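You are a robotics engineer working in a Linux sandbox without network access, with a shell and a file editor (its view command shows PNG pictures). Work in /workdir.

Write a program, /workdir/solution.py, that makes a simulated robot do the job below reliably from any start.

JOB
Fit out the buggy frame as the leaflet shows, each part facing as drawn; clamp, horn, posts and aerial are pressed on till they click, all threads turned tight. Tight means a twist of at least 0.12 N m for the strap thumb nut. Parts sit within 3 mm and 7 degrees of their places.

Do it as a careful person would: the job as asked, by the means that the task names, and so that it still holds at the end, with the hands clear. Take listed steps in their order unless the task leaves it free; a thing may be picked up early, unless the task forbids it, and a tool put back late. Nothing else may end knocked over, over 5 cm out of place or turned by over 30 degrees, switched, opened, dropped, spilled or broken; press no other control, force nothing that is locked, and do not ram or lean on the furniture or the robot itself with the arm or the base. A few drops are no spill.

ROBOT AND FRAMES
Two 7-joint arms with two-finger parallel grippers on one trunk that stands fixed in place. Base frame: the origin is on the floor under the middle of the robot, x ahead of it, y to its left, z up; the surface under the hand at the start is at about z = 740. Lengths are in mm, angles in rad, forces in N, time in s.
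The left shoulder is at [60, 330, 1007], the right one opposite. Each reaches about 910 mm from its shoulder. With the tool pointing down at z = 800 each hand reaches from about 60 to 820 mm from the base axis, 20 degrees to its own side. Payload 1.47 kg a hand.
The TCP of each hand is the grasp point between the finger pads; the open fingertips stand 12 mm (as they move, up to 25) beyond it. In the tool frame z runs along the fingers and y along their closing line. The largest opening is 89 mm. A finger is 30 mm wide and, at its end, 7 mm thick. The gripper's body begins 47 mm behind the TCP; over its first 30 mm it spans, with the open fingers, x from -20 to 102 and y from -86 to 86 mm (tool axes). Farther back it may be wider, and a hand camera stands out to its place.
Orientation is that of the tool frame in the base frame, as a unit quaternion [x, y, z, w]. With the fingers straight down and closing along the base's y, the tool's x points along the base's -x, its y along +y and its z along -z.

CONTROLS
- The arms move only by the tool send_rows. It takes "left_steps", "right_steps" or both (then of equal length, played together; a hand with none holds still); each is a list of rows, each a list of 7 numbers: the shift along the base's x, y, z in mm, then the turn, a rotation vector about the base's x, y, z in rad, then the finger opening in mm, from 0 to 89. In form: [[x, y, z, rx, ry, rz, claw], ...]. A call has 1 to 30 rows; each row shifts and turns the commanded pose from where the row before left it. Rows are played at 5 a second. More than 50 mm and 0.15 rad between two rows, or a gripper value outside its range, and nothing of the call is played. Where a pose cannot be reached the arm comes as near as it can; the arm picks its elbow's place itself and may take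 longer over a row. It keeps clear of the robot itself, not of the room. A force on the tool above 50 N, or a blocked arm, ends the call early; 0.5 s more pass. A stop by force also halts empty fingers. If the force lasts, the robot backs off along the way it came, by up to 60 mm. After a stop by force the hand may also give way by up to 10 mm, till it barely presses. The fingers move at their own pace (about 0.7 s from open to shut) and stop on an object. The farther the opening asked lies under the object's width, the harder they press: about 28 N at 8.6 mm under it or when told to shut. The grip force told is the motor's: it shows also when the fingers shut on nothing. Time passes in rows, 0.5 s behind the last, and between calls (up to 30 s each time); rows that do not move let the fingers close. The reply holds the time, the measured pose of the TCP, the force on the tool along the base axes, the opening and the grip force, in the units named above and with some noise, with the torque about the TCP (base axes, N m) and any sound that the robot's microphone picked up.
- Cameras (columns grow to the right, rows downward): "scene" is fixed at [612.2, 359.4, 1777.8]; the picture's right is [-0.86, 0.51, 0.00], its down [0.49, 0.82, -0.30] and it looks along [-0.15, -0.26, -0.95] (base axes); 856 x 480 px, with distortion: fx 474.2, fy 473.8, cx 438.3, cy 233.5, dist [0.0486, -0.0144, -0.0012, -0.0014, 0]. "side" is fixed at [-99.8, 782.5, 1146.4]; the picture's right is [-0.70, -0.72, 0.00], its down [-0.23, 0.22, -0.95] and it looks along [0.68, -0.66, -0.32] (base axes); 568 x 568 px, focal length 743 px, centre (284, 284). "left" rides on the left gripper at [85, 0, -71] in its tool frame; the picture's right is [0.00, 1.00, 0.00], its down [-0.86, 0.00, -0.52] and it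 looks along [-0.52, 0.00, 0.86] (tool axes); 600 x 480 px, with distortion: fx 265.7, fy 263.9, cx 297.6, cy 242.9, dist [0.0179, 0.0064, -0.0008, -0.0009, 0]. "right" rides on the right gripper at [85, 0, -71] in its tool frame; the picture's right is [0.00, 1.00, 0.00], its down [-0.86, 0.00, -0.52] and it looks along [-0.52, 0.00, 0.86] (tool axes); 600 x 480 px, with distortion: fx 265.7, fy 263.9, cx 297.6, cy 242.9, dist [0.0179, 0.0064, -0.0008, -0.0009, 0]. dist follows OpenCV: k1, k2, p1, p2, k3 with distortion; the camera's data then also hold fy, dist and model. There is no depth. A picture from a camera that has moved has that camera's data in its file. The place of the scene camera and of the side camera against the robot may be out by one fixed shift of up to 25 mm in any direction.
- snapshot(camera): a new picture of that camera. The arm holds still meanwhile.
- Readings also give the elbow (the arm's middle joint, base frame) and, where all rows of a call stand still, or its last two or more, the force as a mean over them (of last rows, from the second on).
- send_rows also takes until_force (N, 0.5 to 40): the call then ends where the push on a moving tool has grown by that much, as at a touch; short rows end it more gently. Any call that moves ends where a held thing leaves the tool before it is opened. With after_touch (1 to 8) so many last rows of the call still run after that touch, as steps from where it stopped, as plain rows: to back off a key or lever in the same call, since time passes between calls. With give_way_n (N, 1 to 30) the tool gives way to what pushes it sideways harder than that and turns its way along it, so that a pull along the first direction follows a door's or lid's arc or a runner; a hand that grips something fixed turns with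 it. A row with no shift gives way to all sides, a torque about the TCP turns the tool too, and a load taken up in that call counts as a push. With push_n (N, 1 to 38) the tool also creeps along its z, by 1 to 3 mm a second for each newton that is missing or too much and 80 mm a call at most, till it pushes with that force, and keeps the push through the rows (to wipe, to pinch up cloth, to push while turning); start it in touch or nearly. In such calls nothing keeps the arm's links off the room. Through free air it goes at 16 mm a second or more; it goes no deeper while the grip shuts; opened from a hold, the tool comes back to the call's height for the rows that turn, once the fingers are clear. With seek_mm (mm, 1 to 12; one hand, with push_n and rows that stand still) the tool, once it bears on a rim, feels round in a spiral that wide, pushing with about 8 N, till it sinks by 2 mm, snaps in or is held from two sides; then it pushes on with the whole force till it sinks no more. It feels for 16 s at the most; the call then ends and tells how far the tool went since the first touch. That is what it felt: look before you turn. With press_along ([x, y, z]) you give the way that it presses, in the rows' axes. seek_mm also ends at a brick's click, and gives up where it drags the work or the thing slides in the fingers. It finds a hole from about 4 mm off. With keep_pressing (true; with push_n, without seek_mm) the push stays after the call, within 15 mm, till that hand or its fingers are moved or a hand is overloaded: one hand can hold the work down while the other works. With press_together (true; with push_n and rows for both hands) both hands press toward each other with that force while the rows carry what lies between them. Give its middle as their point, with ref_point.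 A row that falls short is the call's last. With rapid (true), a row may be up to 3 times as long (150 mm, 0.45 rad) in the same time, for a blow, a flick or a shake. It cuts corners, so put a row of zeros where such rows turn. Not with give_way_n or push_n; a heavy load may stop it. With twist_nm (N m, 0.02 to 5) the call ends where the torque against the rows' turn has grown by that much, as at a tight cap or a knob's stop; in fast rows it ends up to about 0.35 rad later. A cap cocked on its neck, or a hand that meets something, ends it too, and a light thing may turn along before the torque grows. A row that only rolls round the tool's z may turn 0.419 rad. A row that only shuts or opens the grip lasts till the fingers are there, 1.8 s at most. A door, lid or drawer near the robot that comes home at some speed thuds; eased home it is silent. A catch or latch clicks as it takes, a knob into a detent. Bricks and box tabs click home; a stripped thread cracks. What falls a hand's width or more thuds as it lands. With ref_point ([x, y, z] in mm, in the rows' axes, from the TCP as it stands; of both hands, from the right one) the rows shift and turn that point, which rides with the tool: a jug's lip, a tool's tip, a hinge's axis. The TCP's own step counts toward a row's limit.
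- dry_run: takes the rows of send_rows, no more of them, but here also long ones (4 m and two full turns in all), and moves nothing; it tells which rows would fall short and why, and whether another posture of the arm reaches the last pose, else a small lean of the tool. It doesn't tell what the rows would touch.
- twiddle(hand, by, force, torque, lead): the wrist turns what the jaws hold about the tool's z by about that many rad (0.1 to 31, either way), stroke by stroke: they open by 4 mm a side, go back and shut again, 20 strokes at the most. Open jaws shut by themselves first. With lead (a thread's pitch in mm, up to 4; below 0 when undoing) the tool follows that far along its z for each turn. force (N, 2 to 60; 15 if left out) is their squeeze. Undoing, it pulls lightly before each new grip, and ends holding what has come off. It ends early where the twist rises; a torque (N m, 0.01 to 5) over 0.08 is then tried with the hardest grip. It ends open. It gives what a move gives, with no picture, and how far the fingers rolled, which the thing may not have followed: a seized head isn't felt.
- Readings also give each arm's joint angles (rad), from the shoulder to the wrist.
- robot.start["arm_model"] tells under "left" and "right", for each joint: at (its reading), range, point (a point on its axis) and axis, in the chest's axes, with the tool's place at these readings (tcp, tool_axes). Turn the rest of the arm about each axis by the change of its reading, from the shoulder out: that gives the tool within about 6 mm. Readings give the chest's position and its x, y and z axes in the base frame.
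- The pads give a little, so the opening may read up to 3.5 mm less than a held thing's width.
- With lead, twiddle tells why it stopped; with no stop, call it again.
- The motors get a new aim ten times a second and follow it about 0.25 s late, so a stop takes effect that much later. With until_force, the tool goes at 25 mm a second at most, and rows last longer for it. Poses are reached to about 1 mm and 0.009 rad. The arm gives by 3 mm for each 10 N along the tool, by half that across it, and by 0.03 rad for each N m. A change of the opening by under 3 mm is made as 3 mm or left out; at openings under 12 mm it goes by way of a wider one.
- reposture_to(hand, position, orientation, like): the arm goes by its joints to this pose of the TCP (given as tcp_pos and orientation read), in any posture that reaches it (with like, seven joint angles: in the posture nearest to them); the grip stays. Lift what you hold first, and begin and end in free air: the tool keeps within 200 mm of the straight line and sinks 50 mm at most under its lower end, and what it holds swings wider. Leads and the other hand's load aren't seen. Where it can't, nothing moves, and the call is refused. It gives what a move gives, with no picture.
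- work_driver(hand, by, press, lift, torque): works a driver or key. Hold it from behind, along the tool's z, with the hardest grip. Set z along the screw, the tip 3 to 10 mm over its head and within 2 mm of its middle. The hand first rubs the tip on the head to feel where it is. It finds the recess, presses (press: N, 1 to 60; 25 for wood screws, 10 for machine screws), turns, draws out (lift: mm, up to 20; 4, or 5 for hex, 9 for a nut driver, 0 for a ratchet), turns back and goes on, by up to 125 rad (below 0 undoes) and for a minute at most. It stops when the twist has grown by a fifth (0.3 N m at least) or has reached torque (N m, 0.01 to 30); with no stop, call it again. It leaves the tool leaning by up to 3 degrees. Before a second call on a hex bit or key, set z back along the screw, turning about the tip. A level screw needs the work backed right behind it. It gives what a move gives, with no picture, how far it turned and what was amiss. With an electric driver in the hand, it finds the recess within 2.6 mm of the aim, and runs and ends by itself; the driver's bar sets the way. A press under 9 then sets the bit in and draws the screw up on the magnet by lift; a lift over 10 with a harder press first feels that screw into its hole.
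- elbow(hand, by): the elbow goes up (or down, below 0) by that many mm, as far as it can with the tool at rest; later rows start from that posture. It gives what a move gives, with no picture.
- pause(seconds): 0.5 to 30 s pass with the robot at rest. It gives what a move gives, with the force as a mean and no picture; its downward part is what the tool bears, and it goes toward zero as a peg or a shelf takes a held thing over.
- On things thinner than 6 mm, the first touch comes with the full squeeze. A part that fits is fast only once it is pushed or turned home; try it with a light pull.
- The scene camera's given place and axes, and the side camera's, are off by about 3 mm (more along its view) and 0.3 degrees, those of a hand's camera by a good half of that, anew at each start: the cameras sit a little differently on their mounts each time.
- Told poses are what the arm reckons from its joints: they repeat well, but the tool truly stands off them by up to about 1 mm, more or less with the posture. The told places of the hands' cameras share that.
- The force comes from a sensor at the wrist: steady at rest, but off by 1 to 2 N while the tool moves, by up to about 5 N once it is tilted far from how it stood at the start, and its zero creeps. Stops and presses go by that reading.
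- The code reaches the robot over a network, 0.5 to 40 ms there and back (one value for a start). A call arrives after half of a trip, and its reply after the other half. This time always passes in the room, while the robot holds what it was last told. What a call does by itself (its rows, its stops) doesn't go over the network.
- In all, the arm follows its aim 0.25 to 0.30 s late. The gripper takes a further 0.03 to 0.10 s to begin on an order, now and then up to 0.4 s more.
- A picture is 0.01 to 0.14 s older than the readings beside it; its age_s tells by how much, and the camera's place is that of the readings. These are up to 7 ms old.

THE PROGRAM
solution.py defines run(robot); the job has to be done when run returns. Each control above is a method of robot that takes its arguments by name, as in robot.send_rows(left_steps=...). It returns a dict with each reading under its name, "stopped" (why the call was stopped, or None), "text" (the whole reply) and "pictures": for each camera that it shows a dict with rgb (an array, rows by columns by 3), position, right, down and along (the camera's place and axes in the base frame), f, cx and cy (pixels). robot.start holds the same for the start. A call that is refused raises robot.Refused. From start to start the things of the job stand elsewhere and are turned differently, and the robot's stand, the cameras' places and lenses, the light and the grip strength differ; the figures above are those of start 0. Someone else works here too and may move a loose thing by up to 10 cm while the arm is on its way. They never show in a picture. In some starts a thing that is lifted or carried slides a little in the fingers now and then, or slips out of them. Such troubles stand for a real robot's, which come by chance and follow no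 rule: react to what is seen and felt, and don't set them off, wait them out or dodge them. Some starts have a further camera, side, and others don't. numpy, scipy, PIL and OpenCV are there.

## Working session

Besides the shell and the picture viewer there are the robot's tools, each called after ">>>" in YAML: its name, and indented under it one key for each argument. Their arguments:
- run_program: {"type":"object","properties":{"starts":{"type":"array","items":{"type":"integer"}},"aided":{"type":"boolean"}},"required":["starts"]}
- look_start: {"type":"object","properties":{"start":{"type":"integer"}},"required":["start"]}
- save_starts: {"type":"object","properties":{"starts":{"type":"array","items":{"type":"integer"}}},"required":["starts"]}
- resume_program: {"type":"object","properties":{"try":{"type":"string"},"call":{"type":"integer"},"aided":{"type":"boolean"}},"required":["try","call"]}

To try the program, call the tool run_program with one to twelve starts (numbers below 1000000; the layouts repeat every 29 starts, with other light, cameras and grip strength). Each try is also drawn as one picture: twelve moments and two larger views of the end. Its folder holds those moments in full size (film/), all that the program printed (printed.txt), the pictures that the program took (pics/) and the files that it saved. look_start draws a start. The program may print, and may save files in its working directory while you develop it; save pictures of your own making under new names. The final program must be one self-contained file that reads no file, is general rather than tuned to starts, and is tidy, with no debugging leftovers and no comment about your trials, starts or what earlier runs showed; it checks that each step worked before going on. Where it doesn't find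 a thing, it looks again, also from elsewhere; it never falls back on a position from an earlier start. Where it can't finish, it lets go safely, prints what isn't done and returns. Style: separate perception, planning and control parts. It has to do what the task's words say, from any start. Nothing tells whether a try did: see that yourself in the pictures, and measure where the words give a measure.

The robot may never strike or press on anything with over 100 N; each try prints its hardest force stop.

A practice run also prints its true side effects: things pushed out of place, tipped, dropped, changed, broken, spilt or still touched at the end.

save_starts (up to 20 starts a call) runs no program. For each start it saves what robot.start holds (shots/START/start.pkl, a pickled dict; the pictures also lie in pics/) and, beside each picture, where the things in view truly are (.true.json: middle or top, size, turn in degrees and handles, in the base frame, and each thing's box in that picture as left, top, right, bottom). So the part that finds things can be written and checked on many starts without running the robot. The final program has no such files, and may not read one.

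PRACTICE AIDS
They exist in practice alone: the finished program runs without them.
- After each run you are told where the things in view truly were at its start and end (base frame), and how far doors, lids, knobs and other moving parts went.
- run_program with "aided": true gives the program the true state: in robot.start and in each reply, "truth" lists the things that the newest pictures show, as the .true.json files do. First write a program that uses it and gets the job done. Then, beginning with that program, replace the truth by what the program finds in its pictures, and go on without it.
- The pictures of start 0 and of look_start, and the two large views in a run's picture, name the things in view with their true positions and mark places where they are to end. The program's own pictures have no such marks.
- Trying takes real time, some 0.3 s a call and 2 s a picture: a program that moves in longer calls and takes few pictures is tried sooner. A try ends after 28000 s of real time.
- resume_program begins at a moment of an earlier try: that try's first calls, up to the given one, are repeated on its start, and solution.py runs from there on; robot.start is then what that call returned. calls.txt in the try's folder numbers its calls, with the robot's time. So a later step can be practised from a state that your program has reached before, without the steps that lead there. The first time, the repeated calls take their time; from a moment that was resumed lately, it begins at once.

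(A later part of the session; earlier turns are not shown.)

```bash
cd /workdir; cat dev/src/a_geometry.py dev/src/b_models.py
```

```text
"""Fits out the buggy frame as its leaflet shows.

The file has five parts: geometry, the models of the things, perception (finding things in
the hand cameras' pictures), planning (grips, postures and ways) and control (the job itself).
Lengths are in mm, angles in rad; a pose is a 4 x 4 matrix.
"""
import copy
import functools
import itertools
from dataclasses import dataclass, field

import cv2
import numpy as np
from scipy.spatial.transform import Rotation

# ======================================================================================
# Geometry
# ======================================================================================

X, Y, Z = np.eye(3)


def unit(v):
    v = np.asarray(v, float)
    return v / np.maximum(np.linalg.norm(v, axis=-1, keepdims=True), 1e-12)


def turn(rotvec):
    return Rotation.from_rotvec(rotvec).as_matrix()


def rotvec_of(matrix):
    return Rotation.from_matrix(matrix).as_rotvec()


def pose(position=(0, 0, 0), axes=None):
    result = np.eye(4)
    result[:3, 3] = position
    if axes is not None:
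        result[:3, :3] = axes
    return result


def flat_pose(x, y, z, yaw=0.0):
    return pose((x, y, z), turn(Z * yaw))


def inverse(p):
    return pose(-p[:3, :3].T @ p[:3, 3], p[:3, :3].T)


def carry(p, points):
    """The points, given in the axes of pose p, in the axes that p is given in."""
    return np.asarray(points, float) @ p[:3, :3].T + p[:3, 3]


def shifted(p, by):
    return pose(p[:3, 3] + by, p[:3, :3])


def turned(p, rotvec, about):
    rotation = turn(rotvec)
    return pose(about + rotation @ (p[:3, 3] - about), rotation @ p[:3, :3])


def yaw_of(p):
    return np.arctan2(p[1, 0] - p[0, 1], p[0, 0] + p[1, 1])


def angle_between(a, b):
    """The angle of the turn that takes pose a to pose b."""
    return np.arccos(np.clip((np.trace(a[:3, :3].T @ b[:3, :3]) - 1) / 2, -1, 1))


def wrapped(angle, period=2 * np.pi):
    return (angle + period / 2) % period - period / 2


@dataclass
class Solid:
    """A convex solid between two like outlines; its edges are looked for if it is sharp."""
    colour: str
    bottom: np.ndarray
    top: np.ndarray
    sharp: bool = True


def slab(colour, outline, low, high, axis=2, sharp=True):
    rings = [np.insert(np.array(outline, float), axis, level, axis=1) for level in (low, high)]
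    return Solid(colour, *rings, sharp=sharp)


def box(colour, x0, x1, y0, y1, z0, z1, sharp=True):
    return slab(colour, [(x0, y0), (x1, y0), (x1, y1), (x0, y1)], z0, z1, sharp=sharp)


def rod(colour, start, end, radius, end_radius=None, sides=20, sharp=True):
    along = unit(np.subtract(end, start))
    first = unit(np.cross(Y if abs(along[1]) < 0.9 else X, along))
    angles = np.arange(sides) * 2 * np.pi / sides
    ring = np.outer(np.cos(angles), first) + np.outer(np.sin(angles), np.cross(along, first))
    ring *= 2 / (1 + np.cos(np.pi / sides))
    return Solid(colour, start + ring * radius, end + ring * (end_radius or radius), sharp)


def peg(colour, x, y, low, high, radius, end_radius=None, sides=20, sharp=True):
    return rod(colour, (x, y, low), (x, y, high), radius, end_radius, sides, sharp)


def mirrored(half):
    """An outline from its half on one side of the first axis."""
    return list(half) + [(a, -b) for a, b in reversed(half) if b]


class Shape:
    """A rigid set of convex solids, with points spread along its edges and over its faces."""

    def __init__(self, solids, spacing=2.0):
        self.solids = solids
        self.corners = np.vstack([np.vstack([s.bottom, s.top]) for s in solids])
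        self.middle = (self.corners.min(0) + self.corners.max(0)) / 2
        self.radius = np.linalg.norm(self.corners - self.middle, axis=1).max()
        self.planes = [self._planes(s) for s in solids]
        rings = [np.vstack([s.bottom, s.top]) for s in solids]
        self.lows = np.array([r.min(0) for r in rings])
        self.highs = np.array([r.max(0) for r in rings])
        self.colours = np.array([COLOUR_NAMES.index(s.colour) for s in solids])
        self._spread_edges(spacing)
        self._spread_skin(1.5 * spacing)
        self.grain = np.clip(np.sqrt(len(self.skin)) * spacing / 35, 0.7, 6)

    @staticmethod
    def _planes(solid):
        """Outward normals and offsets: the sides first, then the bottom and the top."""
        bottom, top = solid.bottom, solid.top
        sides = np.cross(np.roll(bottom, -1, 0) - bottom, top - bottom)
        cap = np.cross(bottom - bottom[0], np.roll(bottom, -1, 0) - bottom[0]).sum(0)
        normals = unit(np.vstack([sides, cap, cap]))
        anchors = np.vstack([bottom, bottom[0], top[0]])
        inside = (bottom.mean(0) + top.mean(0)) / 2
        normals *= np.sign(((anchors - inside) * normals).sum(1))[:, None]
        return normals, (anchors * normals).sum(1)

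    def _spread_edges(self, spacing):
        rows = [np.zeros((0, 13))]
        for index, (solid, (normals, _)) in enumerate(zip(self.solids, self.planes)):
            count = len(solid.bottom) if solid.sharp else 0
            for i in range(count):
                j = (i + 1) % count
                for a, b, other in ((solid.bottom[i], solid.bottom[j], count),
                                    (solid.top[i], solid.top[j], count + 1),
                                    (solid.bottom[i], solid.top[i], (i - 1) % count)):
                    length = np.linalg.norm(b - a)
                    if length > 0.5:
                        n = max(1, int(length / spacing))
                        points = a + np.outer((np.arange(n) + 0.5) / n, b - a)
                        rest = np.r_[(b - a) / length, normals[i], normals[other], index]
                        rows.append(np.hstack([points, np.tile(rest, (n, 1))]))
        rows = np.vstack(rows)
        self.edge_points, self.edge_runs = rows[:, 0:3], rows[:, 3:6]
        self.edge_faces = rows[:, 6:9], rows[:, 9:12]
        self.edge_solids = rows[:, 12].astype(int)

    def _spread_skin(self, spacing):
        points, normals, colours = [], [], []
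        for solid, (faces, _), colour in zip(self.solids, self.planes, self.colours):
            count = len(solid.bottom)
            patches = [(solid.bottom[i - 1], solid.bottom[i], solid.top[i - 1], solid.top[i],
                        faces[(i - 1) % count]) for i in range(count)]
            for ring, face in ((solid.bottom, faces[-2]), (solid.top, faces[-1])):
                patches += [(ring[i], ring[i + 1], ring[-i - 1], ring[-i - 2], face)
                            for i in range((count - 1) // 2)]
            for a, b, c, d, face in patches:
                n = int(max(np.linalg.norm(b - a), np.linalg.norm(d - c)) / spacing) + 1
                m = int(max(np.linalg.norm(c - a), np.linalg.norm(d - b)) / spacing) + 1
                u, v = [g.reshape(-1, 1) for g in np.meshgrid((np.arange(n) + 0.5) / n,
                                                              (np.arange(m) + 0.5) / m)]
                points.append((a + u * (b - a)) * (1 - v) + (c + u * (d - c)) * v)
                normals.append(np.tile(face, (n * m, 1)))
                colours.append(np.full(n * m, colour))
        points, normals, colours = np.vstack(points), np.vstack(normals), np.hstack(colours)
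        cells = np.hstack([np.floor(points / spacing), np.round(normals), colours[:, None]])
        keep = np.unique(cells, axis=0, return_index=True)[1]
        keep = keep[self.distance(points[keep] + 0.03 * normals[keep], 0.1) > 0]
        self.skin, self.skin_normals, self.skin_colours = points[keep], normals[keep], colours[keep]

    def distance(self, points, within):
        """How far each point lies outside the shape (a little less at corners), up to within."""
        result = np.full(len(points), float(within))
        if len(points):
            near = np.all((self.lows - within < points.max(0)) & (self.highs + within > points.min(0)), 1)
            for index in np.flatnonzero(near):
                normals, offsets = self.planes[index]
                result = np.minimum(result, (points @ normals.T - offsets).max(1))
        return result

    def cast(self, origin, rays):
        """For each ray from origin the distance to the first solid met, and that solid."""
        depth, which = np.full(len(rays), np.inf), np.full(len(rays), -1)
        to = (self.lows + self.highs) / 2 - origin
        reach = ((self.highs - self.lows) ** 2).sum(1) / 4
        near = (to ** 2).sum(1) - np.maximum(rays @ to.T, 0) ** 2 < reach
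        for index in np.flatnonzero(near.any(0)):
            some = np.flatnonzero(near[:, index])
            normals, offsets = self.planes[index]
            slope = rays[some] @ normals.T
            at = (offsets - normals @ origin) / np.where(np.abs(slope) < 1e-9, 1e-9, slope)
            enter = np.where(slope <= -1e-9, at, -np.inf).max(1)
            leave = np.where(slope > -1e-9, at, np.inf).min(1)
            first = (enter < leave) & (enter > 0) & (enter < depth[some])
            depth[some[first]], which[some[first]] = enter[first], index
        return depth, which


# ======================================================================================
# Models of the things
# ======================================================================================

# Each colour as it looks in even light, and how much darker and brighter it may be lit.
PALETTE = {
    "table": ((170, 150, 115), 0.5, 1.4), "black": ((58, 57, 55), 0.3, 1.7),
    "plate": ((130, 135, 137), 0.55, 1.2), "steel": ((175, 175, 172), 0.4, 1.5),
    "white": ((185, 182, 173), 0.6, 1.4), "red": ((175, 45, 42), 0.4, 1.5),
    "green": ((52, 112, 58), 0.45, 1.6), "orange": ((190, 102, 42), 0.5, 1.4),
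    "purple": ((105, 68, 145), 0.35, 1.5), "yellow": ((185, 150, 42), 0.45, 1.4),
    "blue": ((42, 92, 160), 0.4, 1.5), "lime": ((160, 170, 45), 0.5, 1.4),
    "brass": ((165, 120, 50), 0.5, 1.4), "board": ((140, 105, 70), 0.55, 1.2),
    "hole": ((20, 20, 20), 0.0, 3.0), "finger": ((35, 34, 32), 0.3, 1.7),
}
GREYS = ("black", "plate", "steel", "white")
VIVID = ("red", "green", "orange", "purple", "blue")
COLOUR_NAMES = list(PALETTE)
COLOURS = np.array([colour for colour, _, _ in PALETTE.values()], float)
# Colour steps are weighed so that a change of hue counts for more than a shadow.
_SHADE = unit(COLOURS[0])
CONTRAST = 2.0 * np.eye(3) - 1.3 * np.outer(_SHADE, _SHADE)


def block(colour, x, y, length, width, low, high, sharp=True):
    return box(colour, x - length / 2, x + length / 2, y - width / 2, y + width / 2, low, high, sharp)


def walls(colour, x, y, length, width, low, high, thick=2.5):
    """Four walls round a pocket of the given inner size."""
    return [wall for side in (0.5, -0.5) for wall in (
        block(colour, x, y + side * (width + thick), length + 2 * thick, thick, low, high),
        block(colour, x + side * (length + thick), y, thick, width, low, high))]


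def chamfered(a, b, cut):
    return mirrored([(a, b - cut), (a - cut, b), (cut - a, b), (-a, b - cut)])


def hole(x, y, level, radius):
    return peg("hole", x, y, level - 0.1, level + 0.1, radius, sides=12)


def frame_solids():
    """The buggy frame: x points to its front, z is the height over the table."""
    solids = [slab("plate", mirrored([(106.6, 18), (95.6, 56), (71.6, 73), (-91, 73), (-111, 58)]), 0, 3.3),
              box("plate", -150, 165, -20, 20, 0, 3.3, sharp=False),
              slab("black", mirrored([(200, 40), (176, 44), (160, 20.3)]), 0, 3.3),
              rod("blue", (-107, 0, 8.8), (107, 0, 8.8), 2.2),
              block("blue", -107.8, 37.6, 3.6, 36.8, 3.3, 40.2),
              block("green", -12, 36, 29.6, 27.6, 3.3, 3.6),
              block("orange", 30, 36, 21.8, 25.6, 3.3, 3.6),
              block("purple", 73, 36, 35.8, 15.4, 3.3, 3.6),
              peg("black", 58, 63, 3.3, 11.6, 6.4), peg("black", 58, 63, 11.6, 18.2, 2.1)]
    for x, y, length, width, top in ((-66, 38, 51.5, 37.5, 11.6), (-12, 36, 35.5, 33.5, 9.8),
                                     (30, 36, 27.5, 31.5, 9.8), (73, 36, 41.5, 21.5, 9.8),
                                     (0, -38, 133.5, 47.5, 10.9), (-66, 12, 17.3, 9, 10.3),
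                                     (-66, 64, 17.3, 9, 10.3)):
        solids += walls("black", x, y, length, width, 3.3, top)
    for end in (1, -1):
        axle = 128.5 * end
        solids += [peg("black", 78 * end, -38, 3.3, 27.2, 4.35), peg("steel", 78 * end, -38, 27.2, 39.2, 2.5),
                   peg("steel", 186, 28 * end, 3.3, 35, 2.5), block("black", axle, 0, 44, 38.2, 3.3, 29.1)]
        solids += walls("black", axle, 0, 6.5, 31.5, 29.1, 37.9)
        for side in (1, -1):
            solids += [peg("steel", axle + k * 15.1, side * 12.1, 29.1, 31.3, 2.3, sides=12) for k in (1, -1)]
            solids += [slab("black", [(axle + dx, side * y) for dx, y in ((-23, 20), (23, 20), (9, 82), (-9, 82))],
                            4, 28, sharp=False),
                       rod("blue", (axle, side * 82, 16), (axle, side * 97, 16), 6, sharp=False)]
    return solids


def stay_solids(colour, height):
    wing = [(16, 11.5), (42, height - 11.4), (42, height - 2.6), (39.4, height)]
    return [block(colour, 0, 0, 5, 30, 0, 11.5),
            slab(colour, wing + [(-y, z) for y, z in reversed(wing)], -2.5, 2.5, axis=0)]


@dataclass
class Kind:
    """A sort of thing: how it looks, how it may lie, and where it can be pinched.

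    rests are the directions that may point down, the usual one first. It looks the same in so
    many turns about its z (ROUND for any). A pinch is a point, a closing line and a width.
    """
    solids: list
    key: str
    rests: list
    turns: int = 1
    pinches: list = ()
    spacing: float = 1.5
    usual: int = 1
    stands: list = ()

    def shape(self):
        return Shape(self.solids, self.spacing)

    def variants(self, place):
        return [place @ flat_pose(0, 0, 0, 2 * np.pi * k / self.turns) for k in range(self.turns)]

    def resting(self, down, x, y, level, yaw):
        """Its pose with that direction down and its middle over x, y."""
        axes = turn(Z * yaw) @ Rotation.align_vectors([-Z], [down])[0].as_matrix()
        middle = axes @ self.shape.middle
        return pose((x - middle[0], y - middle[1], level - (self.shape.corners @ axes[2]).min()), axes)


ROUND = 24
KINDS = {
    "frame": Kind(frame_solids(), "plate", [-Z], spacing=2.0),
    "rack": Kind([block("board", 0, 0, 108, 220, 0, 8)], "board", [-Z], 2, spacing=2.0),
    "cradle": Kind([block("board", 0, 0, 82, 62, 0, 8)], "board", [-Z], 2, spacing=2.0),
    "servo": Kind([block("purple", 0, 0, 40, 20, 0, 25.6), block("black", 0, 0, 40, 20, 25.6, 35),
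                   peg("black", 10, 0, 35, 37.7, 6.4), peg("brass", 10, 0, 37.7, 43.5, 2.7, sides=12)],
                  "purple", [-Z, Y, -Y, X, -X], 1, [((0, 0, 22), Y, 20), ((0, 0, 22), X, 40)]),
    "receiver": Kind([block("orange", 0, 0, 26, 30, 0, 18)]
                     + [block("black", x, y, 2.9, 6.9, 18, 18.1)
                        for x in (-7.5, -2.5, 2.5, 7.5) for y in (9.5, -9.5)],
                     "orange", [-Z, Y, X, Z], 2, [((0, 0, 15.5), Y, 30), ((0, 0, 15.5), X, 26)]),
    "controller": Kind([block("green", 0, 0, 34, 32, 0, 16.5)]
                       + [block("steel", 0, 4.06 * k, 28, 1.5, 16.5, 23) for k in range(-3, 4)],
                       "green", [-Z, Y, X, Z], 2, [((0, 0, 15.5), Y, 32), ((0, 0, 15.5), X, 34)]),
    "motor": Kind([peg("steel", 0, 0, -24.5, 16, 18, sides=32), peg("red", 0, 0, 16, 24.5, 18, sides=32),
                   peg("brass", 0, 0, -37.5, -30.5, 5.5, sides=12)],
                  "steel", [-X, Z], ROUND, [((0, 0, 0), Y, 36)]),
    "pack": Kind([block("yellow", 0, 0, 119.4, 46, 0, 23), block("black", 0, 0, 99.6, 29.8, 23, 23.1)]
                 + [block("black", x, 0, 6.3, 46, 0, 23) for x in (62.85, -62.85)],
                 "yellow", [-Z, Y, Z], 2, [((0, 0, 17), Y, 46), ((0, 0, 11.5), Z, 23)]),
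    "horn": Kind([peg("red", 0, 0, 0, 12.3, 6.8, sides=24), box("red", -3, 3, -24.6, -5, 7.7, 11.9),
                  peg("steel", 0, 0, 12.3, 13.8, 2.2, sides=10), peg("steel", 0, -20.8, 11.9, 16.5, 1.9, sides=8),
                  hole(0, 0, 0, 3.3)],
                 "red", [(1, -0.156, 0), (-1, -0.156, 0), -Z, (0, -0.16, 1)], 1,
                 [((0, 0, 10), X, 13.6), ((-1.3, -8.8, 9.8), (0.154, 0.988, 0), 31.6),
                  ((1.3, -8.8, 9.8), (-0.154, 0.988, 0), 31.6), ((0, 0, 6.9), Z, 13.8)], spacing=1.0, usual=3,
                 stands=[(-Z, 0, 0), (-Z, 7, 9), ((0.4, 0, -0.92), 0, 2), ((-0.4, 0, -0.92), 0, 2)]),
    "clamp": Kind([block("yellow", 0, 0, 15.6, 59.6, 37.6, 45.7)]
                  + [block("yellow", 0, y, 15.6, 7.6, 0.3, 37.6) for y in (26, -26)],
                  "yellow", [X, -Z, Z, Y], 2, [((0, 0, 34), Y, 59.6), ((0, 0, 41), X, 15.6), ((0, 0, 41.6), Z, 8.1)]),
    "buffer": Kind([slab("black", mirrored([(22.8, 8), (19, 25.6), (8.9, 44.9), (-7.1, 61.8), (-18, 61.8)]), 0, 17.8),
                    hole(0, 28, 17.8, 3.5), hole(0, -28, 17.8, 3.5)],
                   "black", [-Z, -X], 1, [((2.4, 0, 10), X, 40.8), ((2.4, 0, 8.9), Z, 17.8)]),
    "strap": Kind([slab("white", chamfered(88, 9, 4), 0, 5.2), block("white", 0, 0, 51, 7.2, 5.2, 17.5),
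                   hole(78, 0, 5.2, 3), hole(-78, 0, 5.2, 3)],
                  "white", [-Z, (0, 1, 0.44), Z], 2, [((0, 0, 14.5), Y, 7.2), ((0, 0, 14.5), X, 51)]),
    "brace": Kind([slab("white", chamfered(12, 45, 5), 0, 4.2), block("white", 0, 0, 7, 26.8, 4.2, 15.5),
                   hole(0, 28, 4.2, 3.5), hole(0, -28, 4.2, 3.5)],
                  "white", [-Z, (1, 0, 0.75), Z], 2, [((0, 0, 13.4), X, 7), ((0, 0, 13.4), Y, 26.8)]),
    "nut": Kind([peg("red", 0, 0, 3, 11.5, 10.9, sides=28), peg("red", 0, 0, 0, 3, 7), hole(0, 0, 11.5, 2.8),
                 hole(0, 0, 0, 2.8)], "red", [-Z, Z, X], ROUND, [((0, 0, 7.5), Y, 21.8)], spacing=1.0),
    "tall stay": Kind(stay_solids("blue", 52), "blue", [-Z, X], 2, [((0, 0, 40), X, 5)]),
    "short stay": Kind(stay_solids("red", 38), "red", [-Z, X], 2, [((0, 0, 27), X, 5)]),
    "post": Kind([peg("black", 0, 0, 0, 16.6, 6.9), peg("black", 0, 0, 16.6, 20, 6.9, 3.45),
                  peg("black", 0, 0, 20, 55.3, 3.45, sides=16), peg("black", 0, 0, 55.3, 59.5, 3.45, 2, sides=16)],
                 "black", [-Z, (1, 0, 0.09)], ROUND, [((0, 0, 10), Y, 13.8), ((0, 0, 36), Y, 6.9)], spacing=1.0),
    "aerial": Kind([peg("lime", 0, 0, 0, 17, 6.2), peg("lime", 0, 0, 17, 21, 6.2, 1.5),
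                    peg("lime", 0, 0, 21, 89.6, 1.5, sides=12), peg("black", 0, 0, 89.6, 96.7, 2.4, sides=12)],
                   "lime", [-Z, (1, 0, 0.048)], ROUND, [((0, 0, 10), Y, 12.4), ((0, 0, 42), Y, 3)], spacing=1.0),
}


SPLINE = (10, 0, 37.7)
RACKED = ("tall stay", "short stay", "post", "aerial")


@dataclass
class Step:
    """A part's seat in the frame's axes, how far it slides in, and how it is made fast."""
    name: str
    seat: np.ndarray
    entry: float
    fastening: str = None


STEPS = [
    Step("servo", pose((73, 36, 3.3)), 6.5),
    Step("receiver", pose((30, 36, 3.3)), 6.5),
    Step("controller", pose((-12, 36, 3.3)), 6.5),
    Step("motor", pose((-66, 38, 21.3), np.array([Z, -Y, X]).T), 8.3),
    Step("pack", pose((0, -38, 3.3)), 7.6),
    Step("horn", pose((83, 36, 41)), 5.8, "click"),
    Step("clamp", pose((-66, 38, 3.3)), 7.0, "click"),
    Step("buffer", pose((186, 0, 3.3)), 31.7),
    Step("strap", pose((0, -38, 27.2)), 12.0),
    Step("brace", pose((186, 0, 21.1)), 13.9),
    Step("nut", pose((78, -38, 32.4)), 6.8, "thread"),
    Step("nut", pose((-78, -38, 32.4)), 6.8, "thread"),
    Step("tall stay", pose((-128.5, 0, 29.1)), 8.8),
    Step("short stay", pose((128.5, 0, 29.1)), 8.8),
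    Step("post", pose((186, 28, 25.3)), 9.7, "click"),
    Step("post", pose((186, -28, 25.3)), 9.7, "click"),
    Step("aerial", pose((58, 63, 11.6)), 6.6, "click"),
]


def finger_outline(half_width, tip, cut):
    return [(-half_width, -38), (half_width, -38), (half_width, tip - cut), (half_width - cut, tip),
            (cut - half_width, tip), (-half_width, tip - cut)]


# A finger has its origin at the tip of its pad's face; a knuckle swings about the x axis.
FINGER = Shape([slab("finger", finger_outline(14.4, -1.8, 1.7), -0.1, 1.9, axis=1),
                slab("finger", finger_outline(15.9, -0.7, 2.4), 1.9, 6.7, axis=1),
                box("finger", -7.9, 7.9, 6.7, 13.6, -45, -9.1)], 1.5)
LINK = Shape([slab("finger", [(4, -39), (15, -39), (49, -72), (42, -80), (20, -66), (4, -50)], -8, 8, axis=0,
                   sharp=False)], 4.0)
KNUCKLE = Shape([box("finger", -15, 15, 0, 62, -7, 7, sharp=False)], 4.0)
PALM = Shape([Solid("white", *[np.array([(x, 50, z), (x, -50, z), (-x, -50, z), (-x, 50, z)], float)
                               for x, z in ((24, -48), (38, -100))], sharp=False)], 4.0)
CASING = Shape([box("white", -40, 40, -48, 48, -185, -100, sharp=False),
                box("black", -56, -30, -17, 17, -121, -83, sharp=False),
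                slab("black", [(102, -61), (70, -78), (30, -130), (36, -150), (118, -88)], -19, 19, axis=1,
                     sharp=False)], 5.0)


def fingertip(opening):
    """How far the fingertips stand beyond the TCP."""
    return np.sqrt(55 ** 2 - (opening / 2 - 8.95) ** 2) - 29.6


def gripper_bodies(tool, opening):
    """The two fingers, then the rest of the gripper that its own camera sees."""
    sides = [tool, tool @ flat_pose(0, 0, 0, np.pi)]
    tips = [side @ pose((0, opening / 2, fingertip(opening))) for side in sides]
    swing = pose((0, 20, -74.5), turn(X * np.arccos((opening / 2 - 8.95) / 55)))
    return ([(FINGER, tip) for tip in tips] + [(LINK, tip) for tip in tips]
            + [(KNUCKLE, side @ swing) for side in sides] + [(PALM, tool)])


def merged(bodies):
    """One shape from several bodies (shape, pose)."""
    return Shape([Solid(s.colour, carry(place, s.bottom), carry(place, s.top), s.sharp)
                  for shape, place in bodies for s in shape.solids], 1.5)
```

```bash
cd /workdir; cat dev/src/c_vision.py
```

```text
# ======================================================================================
# Perception
# ======================================================================================

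class Camera:
    """A hand's camera: where it sits on the tool, and how it shows the table's colour."""

    def __init__(self):
        self.mount = pose((85, 0, -70.7), turn(-0.5433 * Y) @ turn(np.pi / 2 * Z))
        self.table = np.array([157.0, 140.0, 108.0])
        self.window = 0.13

    def balanced(self, rgb):
        """The picture with the table top brought to its usual colour."""
        some = rgb[:440:4, ::4].reshape(-1, 3) + 1.0
        off = np.abs(some / some[:, 1:2] - self.table / self.table[1]).max(1)
        table = some[(off < self.window) & (some[:, 1] > 70)]
        if len(table) > 300:
            brightness = np.median(table[:, 1])
            if self.window > 0.1:
                self.table, self.window = np.median(table, 0), 0.05
            self.table = self.table * brightness / self.table[1]
        return (rgb * (COLOURS[0] / self.table)).astype(np.float32)

    def calibrate(self, views):
        """Finds the camera's true place from the outline of the open fingers in its views."""
        fingers = merged(gripper_bodies(np.eye(4), np.mean([view.opening for view in views])))
        still = [copy.copy(view) for view in views]
        for view in still:
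            view.place = self.mount
        fit = fit_pose(fingers, np.eye(4), still, (2.5, 2.5, 2.5, 0.003, 0.003, 0.003),
                       pivot=self.mount[:3, 3], reach=14)
        self.mount = inverse(fit.place) @ self.mount
        for view in views:
            view.place = view.tool @ self.mount
        return fit


def colour_distance(rgb, name):
    """How far pixels are from a colour of the palette, allowing for shade and, if it is vivid, for sheen."""
    colour, darkest, brightest = PALETTE[name]
    colour, sheen = np.float32(colour), 0
    if name in VIVID:
        pale = 1 - colour * colour.sum() / (colour @ colour)
        sheen = np.clip(rgb @ (pale / (pale @ pale)), 0, 50)
        rgb = rgb - sheen[..., None]
    miss = rgb - np.clip(rgb @ (colour / (colour @ colour)), darkest, brightest)[..., None] * colour
    return np.sqrt(np.einsum("ijk,ijk->ij", miss, miss)) + 0.2 * sheen


class View:
    """One picture of a hand's camera, with that camera's place and the gripper before it."""

    def __init__(self, picture, camera, tool, opening):
        self.rgb = camera.balanced(np.asarray(picture["rgb"]))
        self.focal = np.array([picture["f"], picture.get("fy", picture["f"])])
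        self.centre = np.array([picture["cx"], picture["cy"]])
        self.lens = np.array(picture.get("dist", np.zeros(5)), float)
        self.tool = tool
        self.place = self.tool @ camera.mount
        self.opening = opening
        self.gripper = gripper_bodies(self.tool, opening)
        self._matches = {}

    @property
    def eye(self):
        return self.place[:3, 3]

    def project(self, points):
        local = (points - self.eye) @ self.place[:3, :3]
        depth = np.maximum(local[..., 2], 1.0)
        x, y = local[..., 0] / depth, local[..., 1] / depth
        k1, k2, p1, p2, k3 = self.lens
        r2 = np.minimum(x * x + y * y, 3.0)
        radial = 1 + r2 * (k1 + r2 * (k2 + r2 * k3))
        bent = np.stack([x * radial + 2 * p1 * x * y + p2 * (r2 + 2 * x * x),
                         y * radial + 2 * p2 * x * y + p1 * (r2 + 2 * y * y)], -1)
        return bent * self.focal + self.centre

    def rays(self, pixels):
        plain = ((np.asarray(pixels, float) - self.centre) / self.focal).reshape(-1, 1, 2)
        plain = cv2.undistortPoints(plain, np.eye(3), self.lens).reshape(-1, 2)
        return unit(np.c_[plain, np.ones(len(plain))]) @ self.place[:3, :3].T

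    def on_level(self, pixels, height):
        rays = self.rays(pixels)
        return self.eye + rays * ((height - self.eye[2]) / np.minimum(rays[:, 2], -1e-3))[:, None]

    def holds(self, pixels, margin=2):
        size = np.array(self.rgb.shape[1::-1])
        return np.all((pixels >= margin) & (pixels <= size - 1 - margin), -1)

    def sample(self, pixels, image=None, mode=cv2.INTER_CUBIC):
        pixels = np.asarray(pixels, np.float32)
        return cv2.remap(self.rgb if image is None else image, pixels[..., 0], pixels[..., 1], mode,
                         borderMode=cv2.BORDER_REPLICATE)

    def covered(self, bodies, margin, colours=PALETTE):
        """The pixels that these colours of the bodies (shape, pose) cover, and so many more round them."""
        mask = np.zeros(self.rgb.shape[:2], np.uint8)
        for shape, place in bodies:
            for solid in shape.solids:
                corners = carry(place, np.vstack([solid.bottom, solid.top]))
                corners = corners[(corners - self.eye) @ self.place[:3, 2] > 3]
                if len(corners) and solid.colour in colours:
                    hull = cv2.convexHull(np.clip(self.project(corners), -9999, 9999).astype(np.int32))
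                    cv2.fillConvexPoly(mask, hull, 1)
        return cv2.dilate(mask, np.ones((2 * margin + 1,) * 2, np.uint8)).astype(np.float32)

    def open(self):
        """1 where the picture shows the room, 0 where it shows the gripper."""
        return np.pad(1 - self.covered(self.gripper, 3)[1:-1, 1:-1], 1)

    def _nearest(self):
        smooth = cv2.GaussianBlur(self.rgb, (0, 0), 0.6)
        return smooth, functools.reduce(np.minimum, (colour_distance(smooth, name) for name in PALETTE))

    def match(self, name):
        """How much each pixel looks like a colour of the palette, from 0 to 1."""
        if name not in self._matches:
            smooth, nearest = self._nearest
            softness = 3 + 0.045 * smooth.max(-1)
            self._matches[name] = np.exp((nearest - colour_distance(smooth, name)) / softness)
        return self._matches[name]

    def read(self, image, points):
        """The values of an image of this view at a grid of points in the room."""
        return self.sample(self.project(points), image, cv2.INTER_LINEAR)


def cast(bodies, origin, rays):
    """First hits of rays on bodies (shape, pose): distance, colour and the body's number."""
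    depth = np.full(len(rays), np.inf)
    colour, body = np.zeros(len(rays), int), np.full(len(rays), -1)
    for index, (shape, place) in enumerate(bodies):
        to = carry(place, shape.middle) - origin
        if (to @ to - np.maximum(rays @ to, 0) ** 2 < shape.radius ** 2).any():
            hit, solid = shape.cast(carry(inverse(place), origin), rays @ place[:3, :3])
            first = hit < depth
            depth[first], colour[first], body[first] = hit[first], shape.colours[solid[first]], index
    return depth, colour, body


class Outline:
    """The points of a shape's outline that a view shows, and the colour step across each."""

    def __init__(self, view, shape, place, others, most=700):
        eye = carry(inverse(place), view.eye)
        fronts = [((eye - shape.edge_points) * face).sum(1) > 0 for face in shape.edge_faces]
        chosen = np.flatnonzero(fronts[0] != fronts[1])
        chosen = chosen[view.holds(view.project(carry(place, shape.edge_points[chosen])), 4)]
        if len(chosen) > 2 * most:
            chosen = chosen[np.linspace(0, len(chosen) - 1, 2 * most).astype(int)]
        local = shape.edge_points[chosen]
        points, runs = carry(place, local), shape.edge_runs[chosen] @ place[:3, :3].T
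        pixels = view.project(points)
        along = unit(view.project(points + 0.1 * runs) - pixels)
        across = np.c_[along[:, 1], -along[:, 0]]
        sights = unit(points - view.eye)
        outward = unit(np.cross(runs, sights))
        bulge = (shape.edge_faces[0][chosen] + shape.edge_faces[1][chosen]) @ place[:3, :3].T
        outward *= np.sign((outward * bulge).sum(1))[:, None]
        across *= np.sign(((view.project(points + 0.1 * outward) - pixels) * across).sum(1))[:, None]
        distance = np.linalg.norm(points - view.eye, axis=1)
        pixel = (distance / view.focal[0])[:, None]
        rays = [unit(points + side * pixel * outward - view.eye) for side in (-0.3, 0.3, -1.2, 1.6)]
        depth, colour, body = [a.reshape(4, -1) for a in
                               cast([(shape, place)] + list(others), view.eye, np.vstack(rays))]
        keep = ((body[0] == 0) & (colour[0] == shape.colours[shape.edge_solids[chosen]])
                & (depth[0] > distance - 2.5) & (depth[1] > distance - 1.5)
                & (colour[0] == colour[2]) & (colour[1] == colour[3]))
        step = (COLOURS[colour[0]] - COLOURS[colour[1]]) @ CONTRAST.T
        size = np.linalg.norm(step, axis=1)
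        keep &= size > 25
        self.view, self.chosen = view, chosen[keep]
        self.local, self.across, self.pixels = local[keep], across[keep], pixels[keep]
        self.filter = (step[keep] / size[keep, None] ** 2) @ CONTRAST
        self.size = size[keep]

    def strengths(self, reach):
        """How well the picture shows each colour step, at half pixels across the outline."""
        steps = np.arange(-2 * reach - 2, 2 * reach + 3) / 2
        along = np.c_[-self.across[:, 1], self.across[:, 0]]
        line = self.pixels[:, None] + steps[:, None] * self.across[:, None]
        colours = sum(self.view.sample(line + side * along[:, None]) for side in (-0.8, 0, 0.8)) / 3
        profile = np.einsum("nsc,nc->ns", colours, self.filter)
        return (profile[:, :-4] + profile[:, 1:-3] - profile[:, 3:-1] - profile[:, 4:]) / 2

    def offsets(self, strengths, expected, window):
        """The place of the best step near the expected one, and how much it can be trusted."""
        reach = (strengths.shape[1] - 1) / 4
        steps = np.arange(strengths.shape[1]) / 2 - reach
        peaks = np.zeros_like(strengths)
        inner = strengths[:, 1:-1]
        peaks[:, 1:-1] = np.where((inner > strengths[:, :-2]) & (inner >= strengths[:, 2:]), inner, 0)
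        best = (peaks * np.exp(-0.5 * ((steps - expected[:, None]) / window) ** 2)).argmax(1)
        best = np.clip(best, 1, len(steps) - 2)
        rows = np.arange(len(best))
        left, mid, right = (strengths[rows, best + k] for k in (-1, 0, 1))
        fine = np.clip(0.5 * (left - right) / np.minimum(left - 2 * mid + right, -1e-6), -1, 1)
        height = peaks[rows, best]
        trust = np.clip((height - 0.08) / 0.2, 0, 1) * np.clip(height * self.size / 25, 0, 1)
        return steps[best] + fine / 2, trust

    def slopes(self, place, pivot, axes):
        """Pixels across the outline for each mm along, and each rad about, the given axes."""
        points = carry(place, self.local)
        base = self.view.project(points)
        pull = np.stack([((self.view.project(points + 0.01 * a) - base) * self.across).sum(1) * 100
                         for a in np.eye(3)], 1)
        return np.hstack([pull @ axes, np.cross(points - pivot, pull) @ axes])


@dataclass
class Fit:
    place: np.ndarray
    share: float = 0.0  # of the outline that was found where the pose puts it
    count: int = 0      # outline points in view
    weakest: float = 0.0  # that share among the edges across the least certain direction


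def fit_pose(shape, start, views, freedom, others=(), axes=np.eye(3), pivot=None, reach=8):
    """Moves a shape till its outline lies on the edges in the views.

    freedom says how far it may be off along (mm) and about (rad) the three axes, and
    others holds, for each view, the bodies that may hide it or lie behind it.
    """
    freedom = np.maximum(np.array(freedom, float), 1e-6)
    pivot = shape.middle if pivot is None else pivot
    place, moved, fit = start, np.zeros(6), Fit(start)
    for stage_reach, window in ((reach, 2.0), (4, 1.5), (3, 1.2), (3, 1.0)):
        about = carry(place, pivot)
        outlines = [Outline(v, shape, place, o) for v, o in zip(views, others or [()] * len(views))]
        outlines = [o for o in outlines if len(o.local)]
        if sum(len(o.local) for o in outlines) < 8:
            return Fit(place)
        strengths = [o.strengths(stage_reach) for o in outlines]
        slopes = [o.slopes(place, about, axes) for o in outlines]
        jacobian = np.vstack(slopes)
        step = np.zeros(6)
        if stage_reach > 4:
            step = best_step(np.vstack(strengths), jacobian, freedom, stage_reach)
        for _ in range(5):
            found = [o.offsets(s, j @ step, window) for o, s, j in zip(outlines, strengths, slopes)]
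            offset, trust = (np.hstack(a) for a in zip(*found))
            miss = offset - jacobian @ step
            weight = trust / (1 + (miss / (0.5 * window)) ** 2) ** 2
            weight *= 4 / (1 + len(weight) / 150)
            normal = jacobian.T @ (jacobian * weight[:, None]) + np.diag(freedom ** -2)
            step = np.linalg.solve(normal, jacobian.T @ (weight * offset) - moved / freedom ** 2)
        moved += step
        place = shifted(turned(place, axes @ step[3:], about), axes @ step[:3])
        found = (trust > 0.3) & (np.abs(offset - jacobian @ step) < 1.0)
        pulls = (unit(jacobian[:, :2]) @ np.array([[1, 0.7, 0, -0.7], [0, 0.7, 1, 0.7]])) ** 4
        fit = Fit(place, found.mean(), len(found), (found @ pulls / (pulls.sum(0) + 1)).min())
    return fit


def best_step(strengths, jacobian, freedom, reach):
    """Of a grid of small moves, the one that brings most of the outline onto its edges."""
    if len(strengths) > 300:
        some = np.linspace(0, len(strengths) - 1, 300).astype(int)
        strengths, jacobian = strengths[some], jacobian[some]
    scaled = jacobian * freedom
    _, sizes, ways = np.linalg.svd(scaled / np.sqrt(len(scaled)), full_matrices=False)
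    spans = np.minimum(2 * sizes[:3], 0.7 * reach)
    ticks = [np.linspace(-s, s, 2 * int(s / 0.7) + 1) * (s >= 0.7) / max(size, 1e-9)
             for s, size in zip(spans, sizes)]
    grid = np.stack(np.meshgrid(*ticks), -1).reshape(-1, 3) @ ways[:3]
    at = np.rint(2 * (grid @ scaled.T + reach)).astype(int)
    padded = np.pad(np.clip(strengths, 0, 0.45), ((0, 0), (1, 1)))
    scores = padded[np.arange(len(strengths)), np.clip(at + 1, 0, padded.shape[1] - 1)].mean(1)
    return grid[np.argmax(scores * (1 - 0.02 * (grid ** 2).sum(1)))] * freedom
```

```bash
cd /workdir; cat dev/src/d_search.py
```

```text
@dataclass(eq=False)
class Thing:
    name: str
    place: np.ndarray = None
    score: float = 0.0
    seated: bool = False

    @property
    def kind(self):
        return KINDS[self.name]

    @property
    def body(self):
        return self.kind.shape, self.place

    @property
    def middle(self):
        return carry(self.place, self.kind.shape.middle)


def likeness(shape, places, view, span=0.0):
    """Of poses with one middle, slid level by up to span, the one most like the view in colour.

    Gives that likeness, from 0 to 1, and the pose.
    """
    middle = carry(places[0], shape.middle)
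    sight, distance = unit(middle - view.eye), np.linalg.norm(middle - view.eye)
    first = unit(np.cross(view.place[:3, 1], sight))
    pitch = max(shape.grain, 0.7 * distance / view.focal[0])
    inner = int(shape.radius / np.sqrt(max(1 - (shape.radius / distance) ** 2, 0.4)) / pitch) + 4
    slide = int(span / pitch)
    ticks = np.arange(-inner - slide, inner + slide + 1) * pitch
    grid = middle + ticks[None, :, None] * first + ticks[:, None, None] * np.cross(sight, first)
    core = grid[slide:len(grid) - slide, slide:len(grid) - slide]
    rays = unit(core - view.eye).reshape(-1, 3)
    seen = view.read(view.open, grid)
    matches = {colour: seen * view.read(view.match(COLOUR_NAMES[colour]), grid) + (1 - seen) * 0.4
               for colour in set(shape.colours)}
    best = -1.0, places[0]
    for place in places:
        _, colours, bodies = cast([(shape, place)], view.eye, rays)
        colours = np.where(bodies == 0, colours, -1).reshape(core.shape[:2])
        scores, total = 0, 1e-9
        for colour, match in matches.items():
            patch = np.uint8(colours == colour)
            if patch.any():
                ring = cv2.dilate(patch, np.ones((3, 3)), iterations=3) * (colours < 0)
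                weight = np.sqrt(patch.sum())
                template = patch / patch.sum() - 0.7 * ring / max(ring.sum(), 1)
                scores += weight * cv2.matchTemplate(match, np.float32(template), cv2.TM_CCORR)
                total += weight
        scores = np.atleast_2d(scores / total)
        row, column = np.unravel_index(scores.argmax(), scores.shape)
        if scores.max() > best[0]:
            ray = grid[inner + row, inner + column] - view.eye
            best = scores.max(), shifted(place, view.eye + ray * (middle[2] - view.eye[2]) / ray[2] - middle)
    return best


def best_views(points, views, most):
    """The views that show the points best: whole, near and from above."""
    merits = []
    for view in views:
        sight = points.mean(0) - view.eye
        shown = view.read(view.open, points[None]).mean() * (sight @ view.place[:3, 2] > 0)
        merits.append((shown > 0.4) * shown ** 3 * -sight[2] / (sight @ sight))
    return [views[i] for i in np.argsort(merits)[::-1][:most] if merits[i] > 0]


def few_points(shape, place, count=40):
    return carry(place, shape.skin[::len(shape.skin) // count + 1])


LYING = (3, 3, 0.2, 0.002, 0.002, 0.08)
LEANING = (3, 3, 4, 0.2, 0.2, 0.1)


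def judged(thing, views, others, freedom):
    """The thing fitted to the views together, with a score from 0 to 1 for its outline and colours."""
    shape = thing.kind.shape
    fit = fit_pose(shape, thing.place, views, freedom, [view.gripper + others for view in views])
    colours = np.mean([likeness(shape, [fit.place], view)[0] for view in views])
    return Thing(thing.name, fit.place, np.sqrt(fit.share * max(colours, 0)))


class Chart:
    """A grid of square cells over the table."""

    def __init__(self, cell):
        self.cell, self.corner = cell, np.array([120.0, -760.0])
        self.size = int(900 / cell), int(1380 / cell)
        self.centres = self.corner + cell * (np.dstack(np.indices(self.size)) + 0.5)

    def index(self, points):
        cells = ((points[..., :2] - self.corner) / self.cell).astype(int)
        return np.clip(cells[..., 0], 0, self.size[0] - 1), np.clip(cells[..., 1], 0, self.size[1] - 1)

    def at_level(self, level):
        return np.dstack([self.centres, np.broadcast_to(level, self.size)])

    def grown(self, image, by):
        width = 2 * int(round(by / self.cell)) + 1
        return cv2.dilate(image, cv2.getStructuringElement(cv2.MORPH_ELLIPSE, (width, width)))

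    def blurred(self, image, by):
        return cv2.GaussianBlur(image, (0, 0), by / self.cell)

    def heights(self, bodies, level):
        """The height of the highest body over each cell."""
        heights = np.full(self.size, level, np.float32)
        solids = [carry(place, np.vstack([s.bottom, s.top])) for shape, place in bodies for s in shape.solids]
        for corners in sorted(solids, key=lambda corners: corners[:, 2].max()):
            cells = np.rint(16 * ((corners[:, :2] - self.corner) / self.cell - 0.5)).astype(np.int32)
            cv2.fillConvexPoly(heights, cv2.convexHull(cells[:, ::-1].copy()), corners[:, 2].max(), shift=4)
        return heights

    def shrunk(self, image, by):
        return image.max() - self.grown(image.max() - image, by)

    def patches(self, image, area):
        """The connected patches of an image that are larger than area."""
        _, labels, stats, _ = cv2.connectedComponentsWithStats(image, connectivity=4)
        return image * (stats[labels, cv2.CC_STAT_AREA] * self.cell ** 2 > area)

    def around(self, point, radius):
        return np.float32(np.linalg.norm(self.centres - point[:2], axis=-1) < radius)


ROUGH, FINE = Chart(4.0), Chart(1.0)
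CLUTTER = 45  # the height taken for things that are not known


def search(name, rests, views, region, levels, known, most):
    """Things of a kind that the views show in a region of the rough chart, the likeliest first.

    levels holds the height that a thing would rest at over each cell, known the other bodies.
    """
    kind, guesses = KINDS[name], []
    shape = kind.shape
    alike = GREYS if kind.key in GREYS else [kind.key]
    unknown = [view.open * (1 - view.covered(known, 1, alike)) for view in views]
    evidences = {}
    for down in rests:
        lying = kind.resting(down, 0, 0, 0, 0)
        keyed = carry(lying, shape.skin[shape.skin_colours == COLOUR_NAMES.index(kind.key)])
        height = 5 * round(np.median(keyed[:, 2]) / 5)
        if height not in evidences:
            grid = ROUGH.at_level(levels + height)
            evidences[height] = region * (
                sum(view.read(view.match(kind.key) * mask, grid) for view, mask in zip(views, unknown))
                / np.maximum(sum(view.read(view.open, grid) for view in views), 1))
        reach = np.linalg.norm(carry(lying, shape.corners)[:, :2], axis=1).max()
        spread = max(0.8 * np.sqrt(keyed[:, :2].var(0).sum()), 5)
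        bumps = ROUGH.blurred(evidences[height], spread) - ROUGH.blurred(evidences[height], 2 * spread)
        peaks = np.argwhere((bumps == ROUGH.grown(bumps, 8)) & (bumps > max(0.02, 0.15 * bumps.max())))
        period = 2 * np.pi
        if abs(unit(down)[2]) > 0.999:
            period /= kind.turns if kind.turns < ROUND else np.inf
        yaws = np.linspace(0, period, int(period * reach / (3 * shape.grain)) + 1, endpoint=False)
        for cell in sorted(map(tuple, peaks), key=lambda cell: -bumps[cell])[:most]:
            places = [kind.resting(down, *ROUGH.centres[cell], levels[cell], yaw) for yaw in yaws]
            span = 0.4 * reach + np.hypot(*keyed.mean(0)[:2]) + 8
            for view in best_views(few_points(shape, places[0]), views, 2):
                score, place = likeness(shape, places, view, span)
                guesses.append(Thing(name, place, score))
    guesses.sort(key=lambda thing: -thing.score)
    found = []
    for guess in guesses[:6]:
        near = best_views(few_points(shape, guess.place), views, 3)
        if near and guess.score > max(0.25, 0.6 * guesses[0].score):
            fits = sorted((judged(guess, [view], known, LYING) for view in near), key=lambda thing: -thing.score)
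            found.append(Thing(name, fits[0].place, np.mean([thing.score for thing in fits[:2]])))
    return sorted(found, key=lambda thing: -thing.score)


def overlap(a, b):
    """The share of the smaller of two things that lies in or at the other, as seen from above."""
    a, b = sorted((a, b), key=lambda thing: thing.kind.shape.radius)
    hull = cv2.convexHull(np.float32(carry(b.place, b.kind.shape.corners)[:, :2]))
    return np.mean([cv2.pointPolygonTest(hull, (x, y), False) > 0 for x, y, _ in few_points(*a.body)])


class Scene:
    """What is known of the table and of the things on it."""

    def __init__(self, views, level):
        self.level, self.things = level, []
        self.unknown = np.full(ROUGH.size, level, np.float32)
        self.bare = self.bare_table(views)
        self.top = cv2.fillConvexPoly(np.zeros_like(self.bare), cv2.convexHull(cv2.findNonZero(self.bare)), 1)

    def bodies(self, *without):
        return [thing.body for thing in self.things if thing not in without]

    def named(self, *names):
        return [thing for thing in self.things if thing.name in names]

    def seat(self, step):
        """Where a step's part has to end; the horn goes where the servo really sits."""
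        if step.name == "horn":
            servo = self.named("servo")[0].place
            return pose(carry(servo, SPLINE), self.named("frame")[0].place[:3, :3])
        return self.named("frame")[0].place @ step.seat

    def shown(self, views, images):
        """The cells where images of the views mostly say yes."""
        grid = ROUGH.at_level(self.level)
        seen = sum(view.read(view.open, grid) for view in views)
        return np.uint8(sum(view.read(view.open * image, grid) for view, image in zip(views, images))
                        > 0.4 * np.maximum(seen, 1))

    def bare_table(self, views):
        """The cells where the views show the table, or where known things hide it."""
        bare = self.shown(views, [np.maximum(view.match("table") - view.match("white"),
                                             view.covered(self.bodies(), 3)) for view in views])
        return ROUGH.patches(cv2.morphologyEx(bare, cv2.MORPH_OPEN, np.ones((3, 3))), 1e5)

    def find(self, wanted, views, region, least, usual=True):
        """Adds those of the wanted things (names, repeated as often as they occur) that the views show."""
        wanted, known = list(wanted), self.bodies()
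        bases = self.named("rack", "cradle") if usual else self.things
        levels = ROUGH.heights([thing.body for thing in bases], self.level)
        found = [thing for name in dict.fromkeys(wanted) for thing in search(
            name, KINDS[name].rests[:KINDS[name].usual if usual else None], views, region, levels, known, 8)]
        added = []
        for thing in sorted(found, key=lambda thing: -thing.score):
            rivals = added + [other for other in self.things if other.kind.key == thing.kind.key]
            if thing.name in wanted and thing.score > least and all(overlap(thing, other) < 0.3 for other in rivals):
                wanted.remove(thing.name)
                added.append(thing)
        self.things += added
        explained = ROUGH.grown(ROUGH.heights([thing.body for thing in added], 0), 20) > 0
        self.unknown[explained & (self.unknown <= self.level + CLUTTER)] = self.level
        return added

    def take_stock(self, views):
        """Finds the frame, the stands and then the parts: first where they are usually laid out."""
        for name in ("frame", "rack", "cradle"):
            self.find([name], views, self.top, 0.45)
        self.map_table(views)
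        racked = ROUGH.heights([thing.body for thing in self.named("rack")], 0) > 0
        self.find([name for name in self.missing() if name in RACKED], views, racked, 0.45)
        for frame in self.named("frame"):
            near = self.usable * ROUGH.around(frame.middle, 460)
            near *= np.abs(ROUGH.centres[..., 1] - frame.middle[1]) < 380
            for least in (0.6, 0.5):
                self.find(self.missing(), views, near, least)
        self.map_table(views)

    def missing(self):
        names = [step.name for step in STEPS]
        for thing in self.named(*names):
            names.remove(thing.name)
        return names

    def map_table(self, views):
        """Marks where things may lie, and guesses the height of all that is not known."""
        self.bare = self.bare_table(views)
        inner = ROUGH.shrunk(self.top, 20)
        self.usable = ROUGH.grown(ROUGH.shrunk(ROUGH.grown(self.bare, 44), 44), 16)
        paper = self.shown(views, [view.match("white") * (1 - view.covered(self.bodies(), 3)) for view in views])
        paper = ROUGH.grown(ROUGH.shrunk(ROUGH.grown(paper * inner, 12), 20), 8)
        leaflets = np.maximum.accumulate(ROUGH.patches(paper, 22000), 0)
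        ramps = np.minimum(1.9 * ROUGH.cell * np.cumsum(leaflets, 0), 290) + 10 * leaflets
        self.unknown = np.float32(self.level + np.maximum(CLUTTER * (1 - self.bare) * inner * (1 - leaflets), ramps))

    def unsettled(self, thing):
        """Whether a thing is at the edge of another, so that it may lean."""
        under = ROUGH.heights([other.body for other in self.things if other is not thing
                               and other.kind.shape.radius > thing.kind.shape.radius], self.level)
        return np.ptp(under[ROUGH.index(carry(thing.place, thing.kind.shape.skin))]) > 2

    def refit(self, thing, views):
        """Brings a loose thing's pose up to date from close views, its lean too if there are several."""
        others = self.bodies(thing)
        best = lying = judged(thing, views, others, LYING)
        tilts = [np.zeros(3)] * (len(views) > 1)
        if tilts and thing.kind.shape.radius < 25:
            tilts += [angle * turn(Z * way * np.pi / 3) @ X for angle in (0.35, 0.8) for way in range(6)]
        for tilt in tilts:
            leaning = Thing(thing.name, turned(thing.place, tilt, thing.middle))
            for _ in range(2):
                leaning = judged(leaning, views, others, LEANING)
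            corners = [carry(one.place, thing.kind.shape.corners)[:, 2] for one in (lying, leaning)]
            if (leaning.score > best.score + 0.02 and corners[1].min() > self.level - 1.5
                    and np.abs(np.sort(corners[0]) - np.sort(corners[1])).max() > 2):
                best = leaning
        if best.score > 0.45:
            thing.place, thing.score = best.place, best.score
        return best.score > 0.45

    def review(self, view, centre, *without):
        """Follows the loose things round a point that have moved, and forgets those that are gone."""
        for thing in self.named("rack", "cradle", *(step.name for step in STEPS)):
            if thing.seated or thing in without or np.linalg.norm(thing.middle - centre) > 160:
                continue
            nearer = [other.body for other in self.things if other is not thing and other.middle[2] > thing.middle[2] - 3]
            if view.read(view.open * (1 - view.covered(nearer, 0)), few_points(*thing.body)[None]).mean() > 0.75:
                if likeness(thing.kind.shape, [thing.place], view, 8)[0] < 0.2:
                    print("    review:", thing.name, "has moved")
                    self.things.remove(thing)
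                    self.find([thing.name], [view], ROUGH.around(thing.middle, 130), 0.55)

    def move_frame(self, place):
        """Moves the frame to a pose, and all that is seated on it."""
        change = place @ inverse(self.named("frame")[0].place)
        for thing in self.things:
            if thing.seated or thing.name == "frame":
                thing.place = change @ thing.place
```

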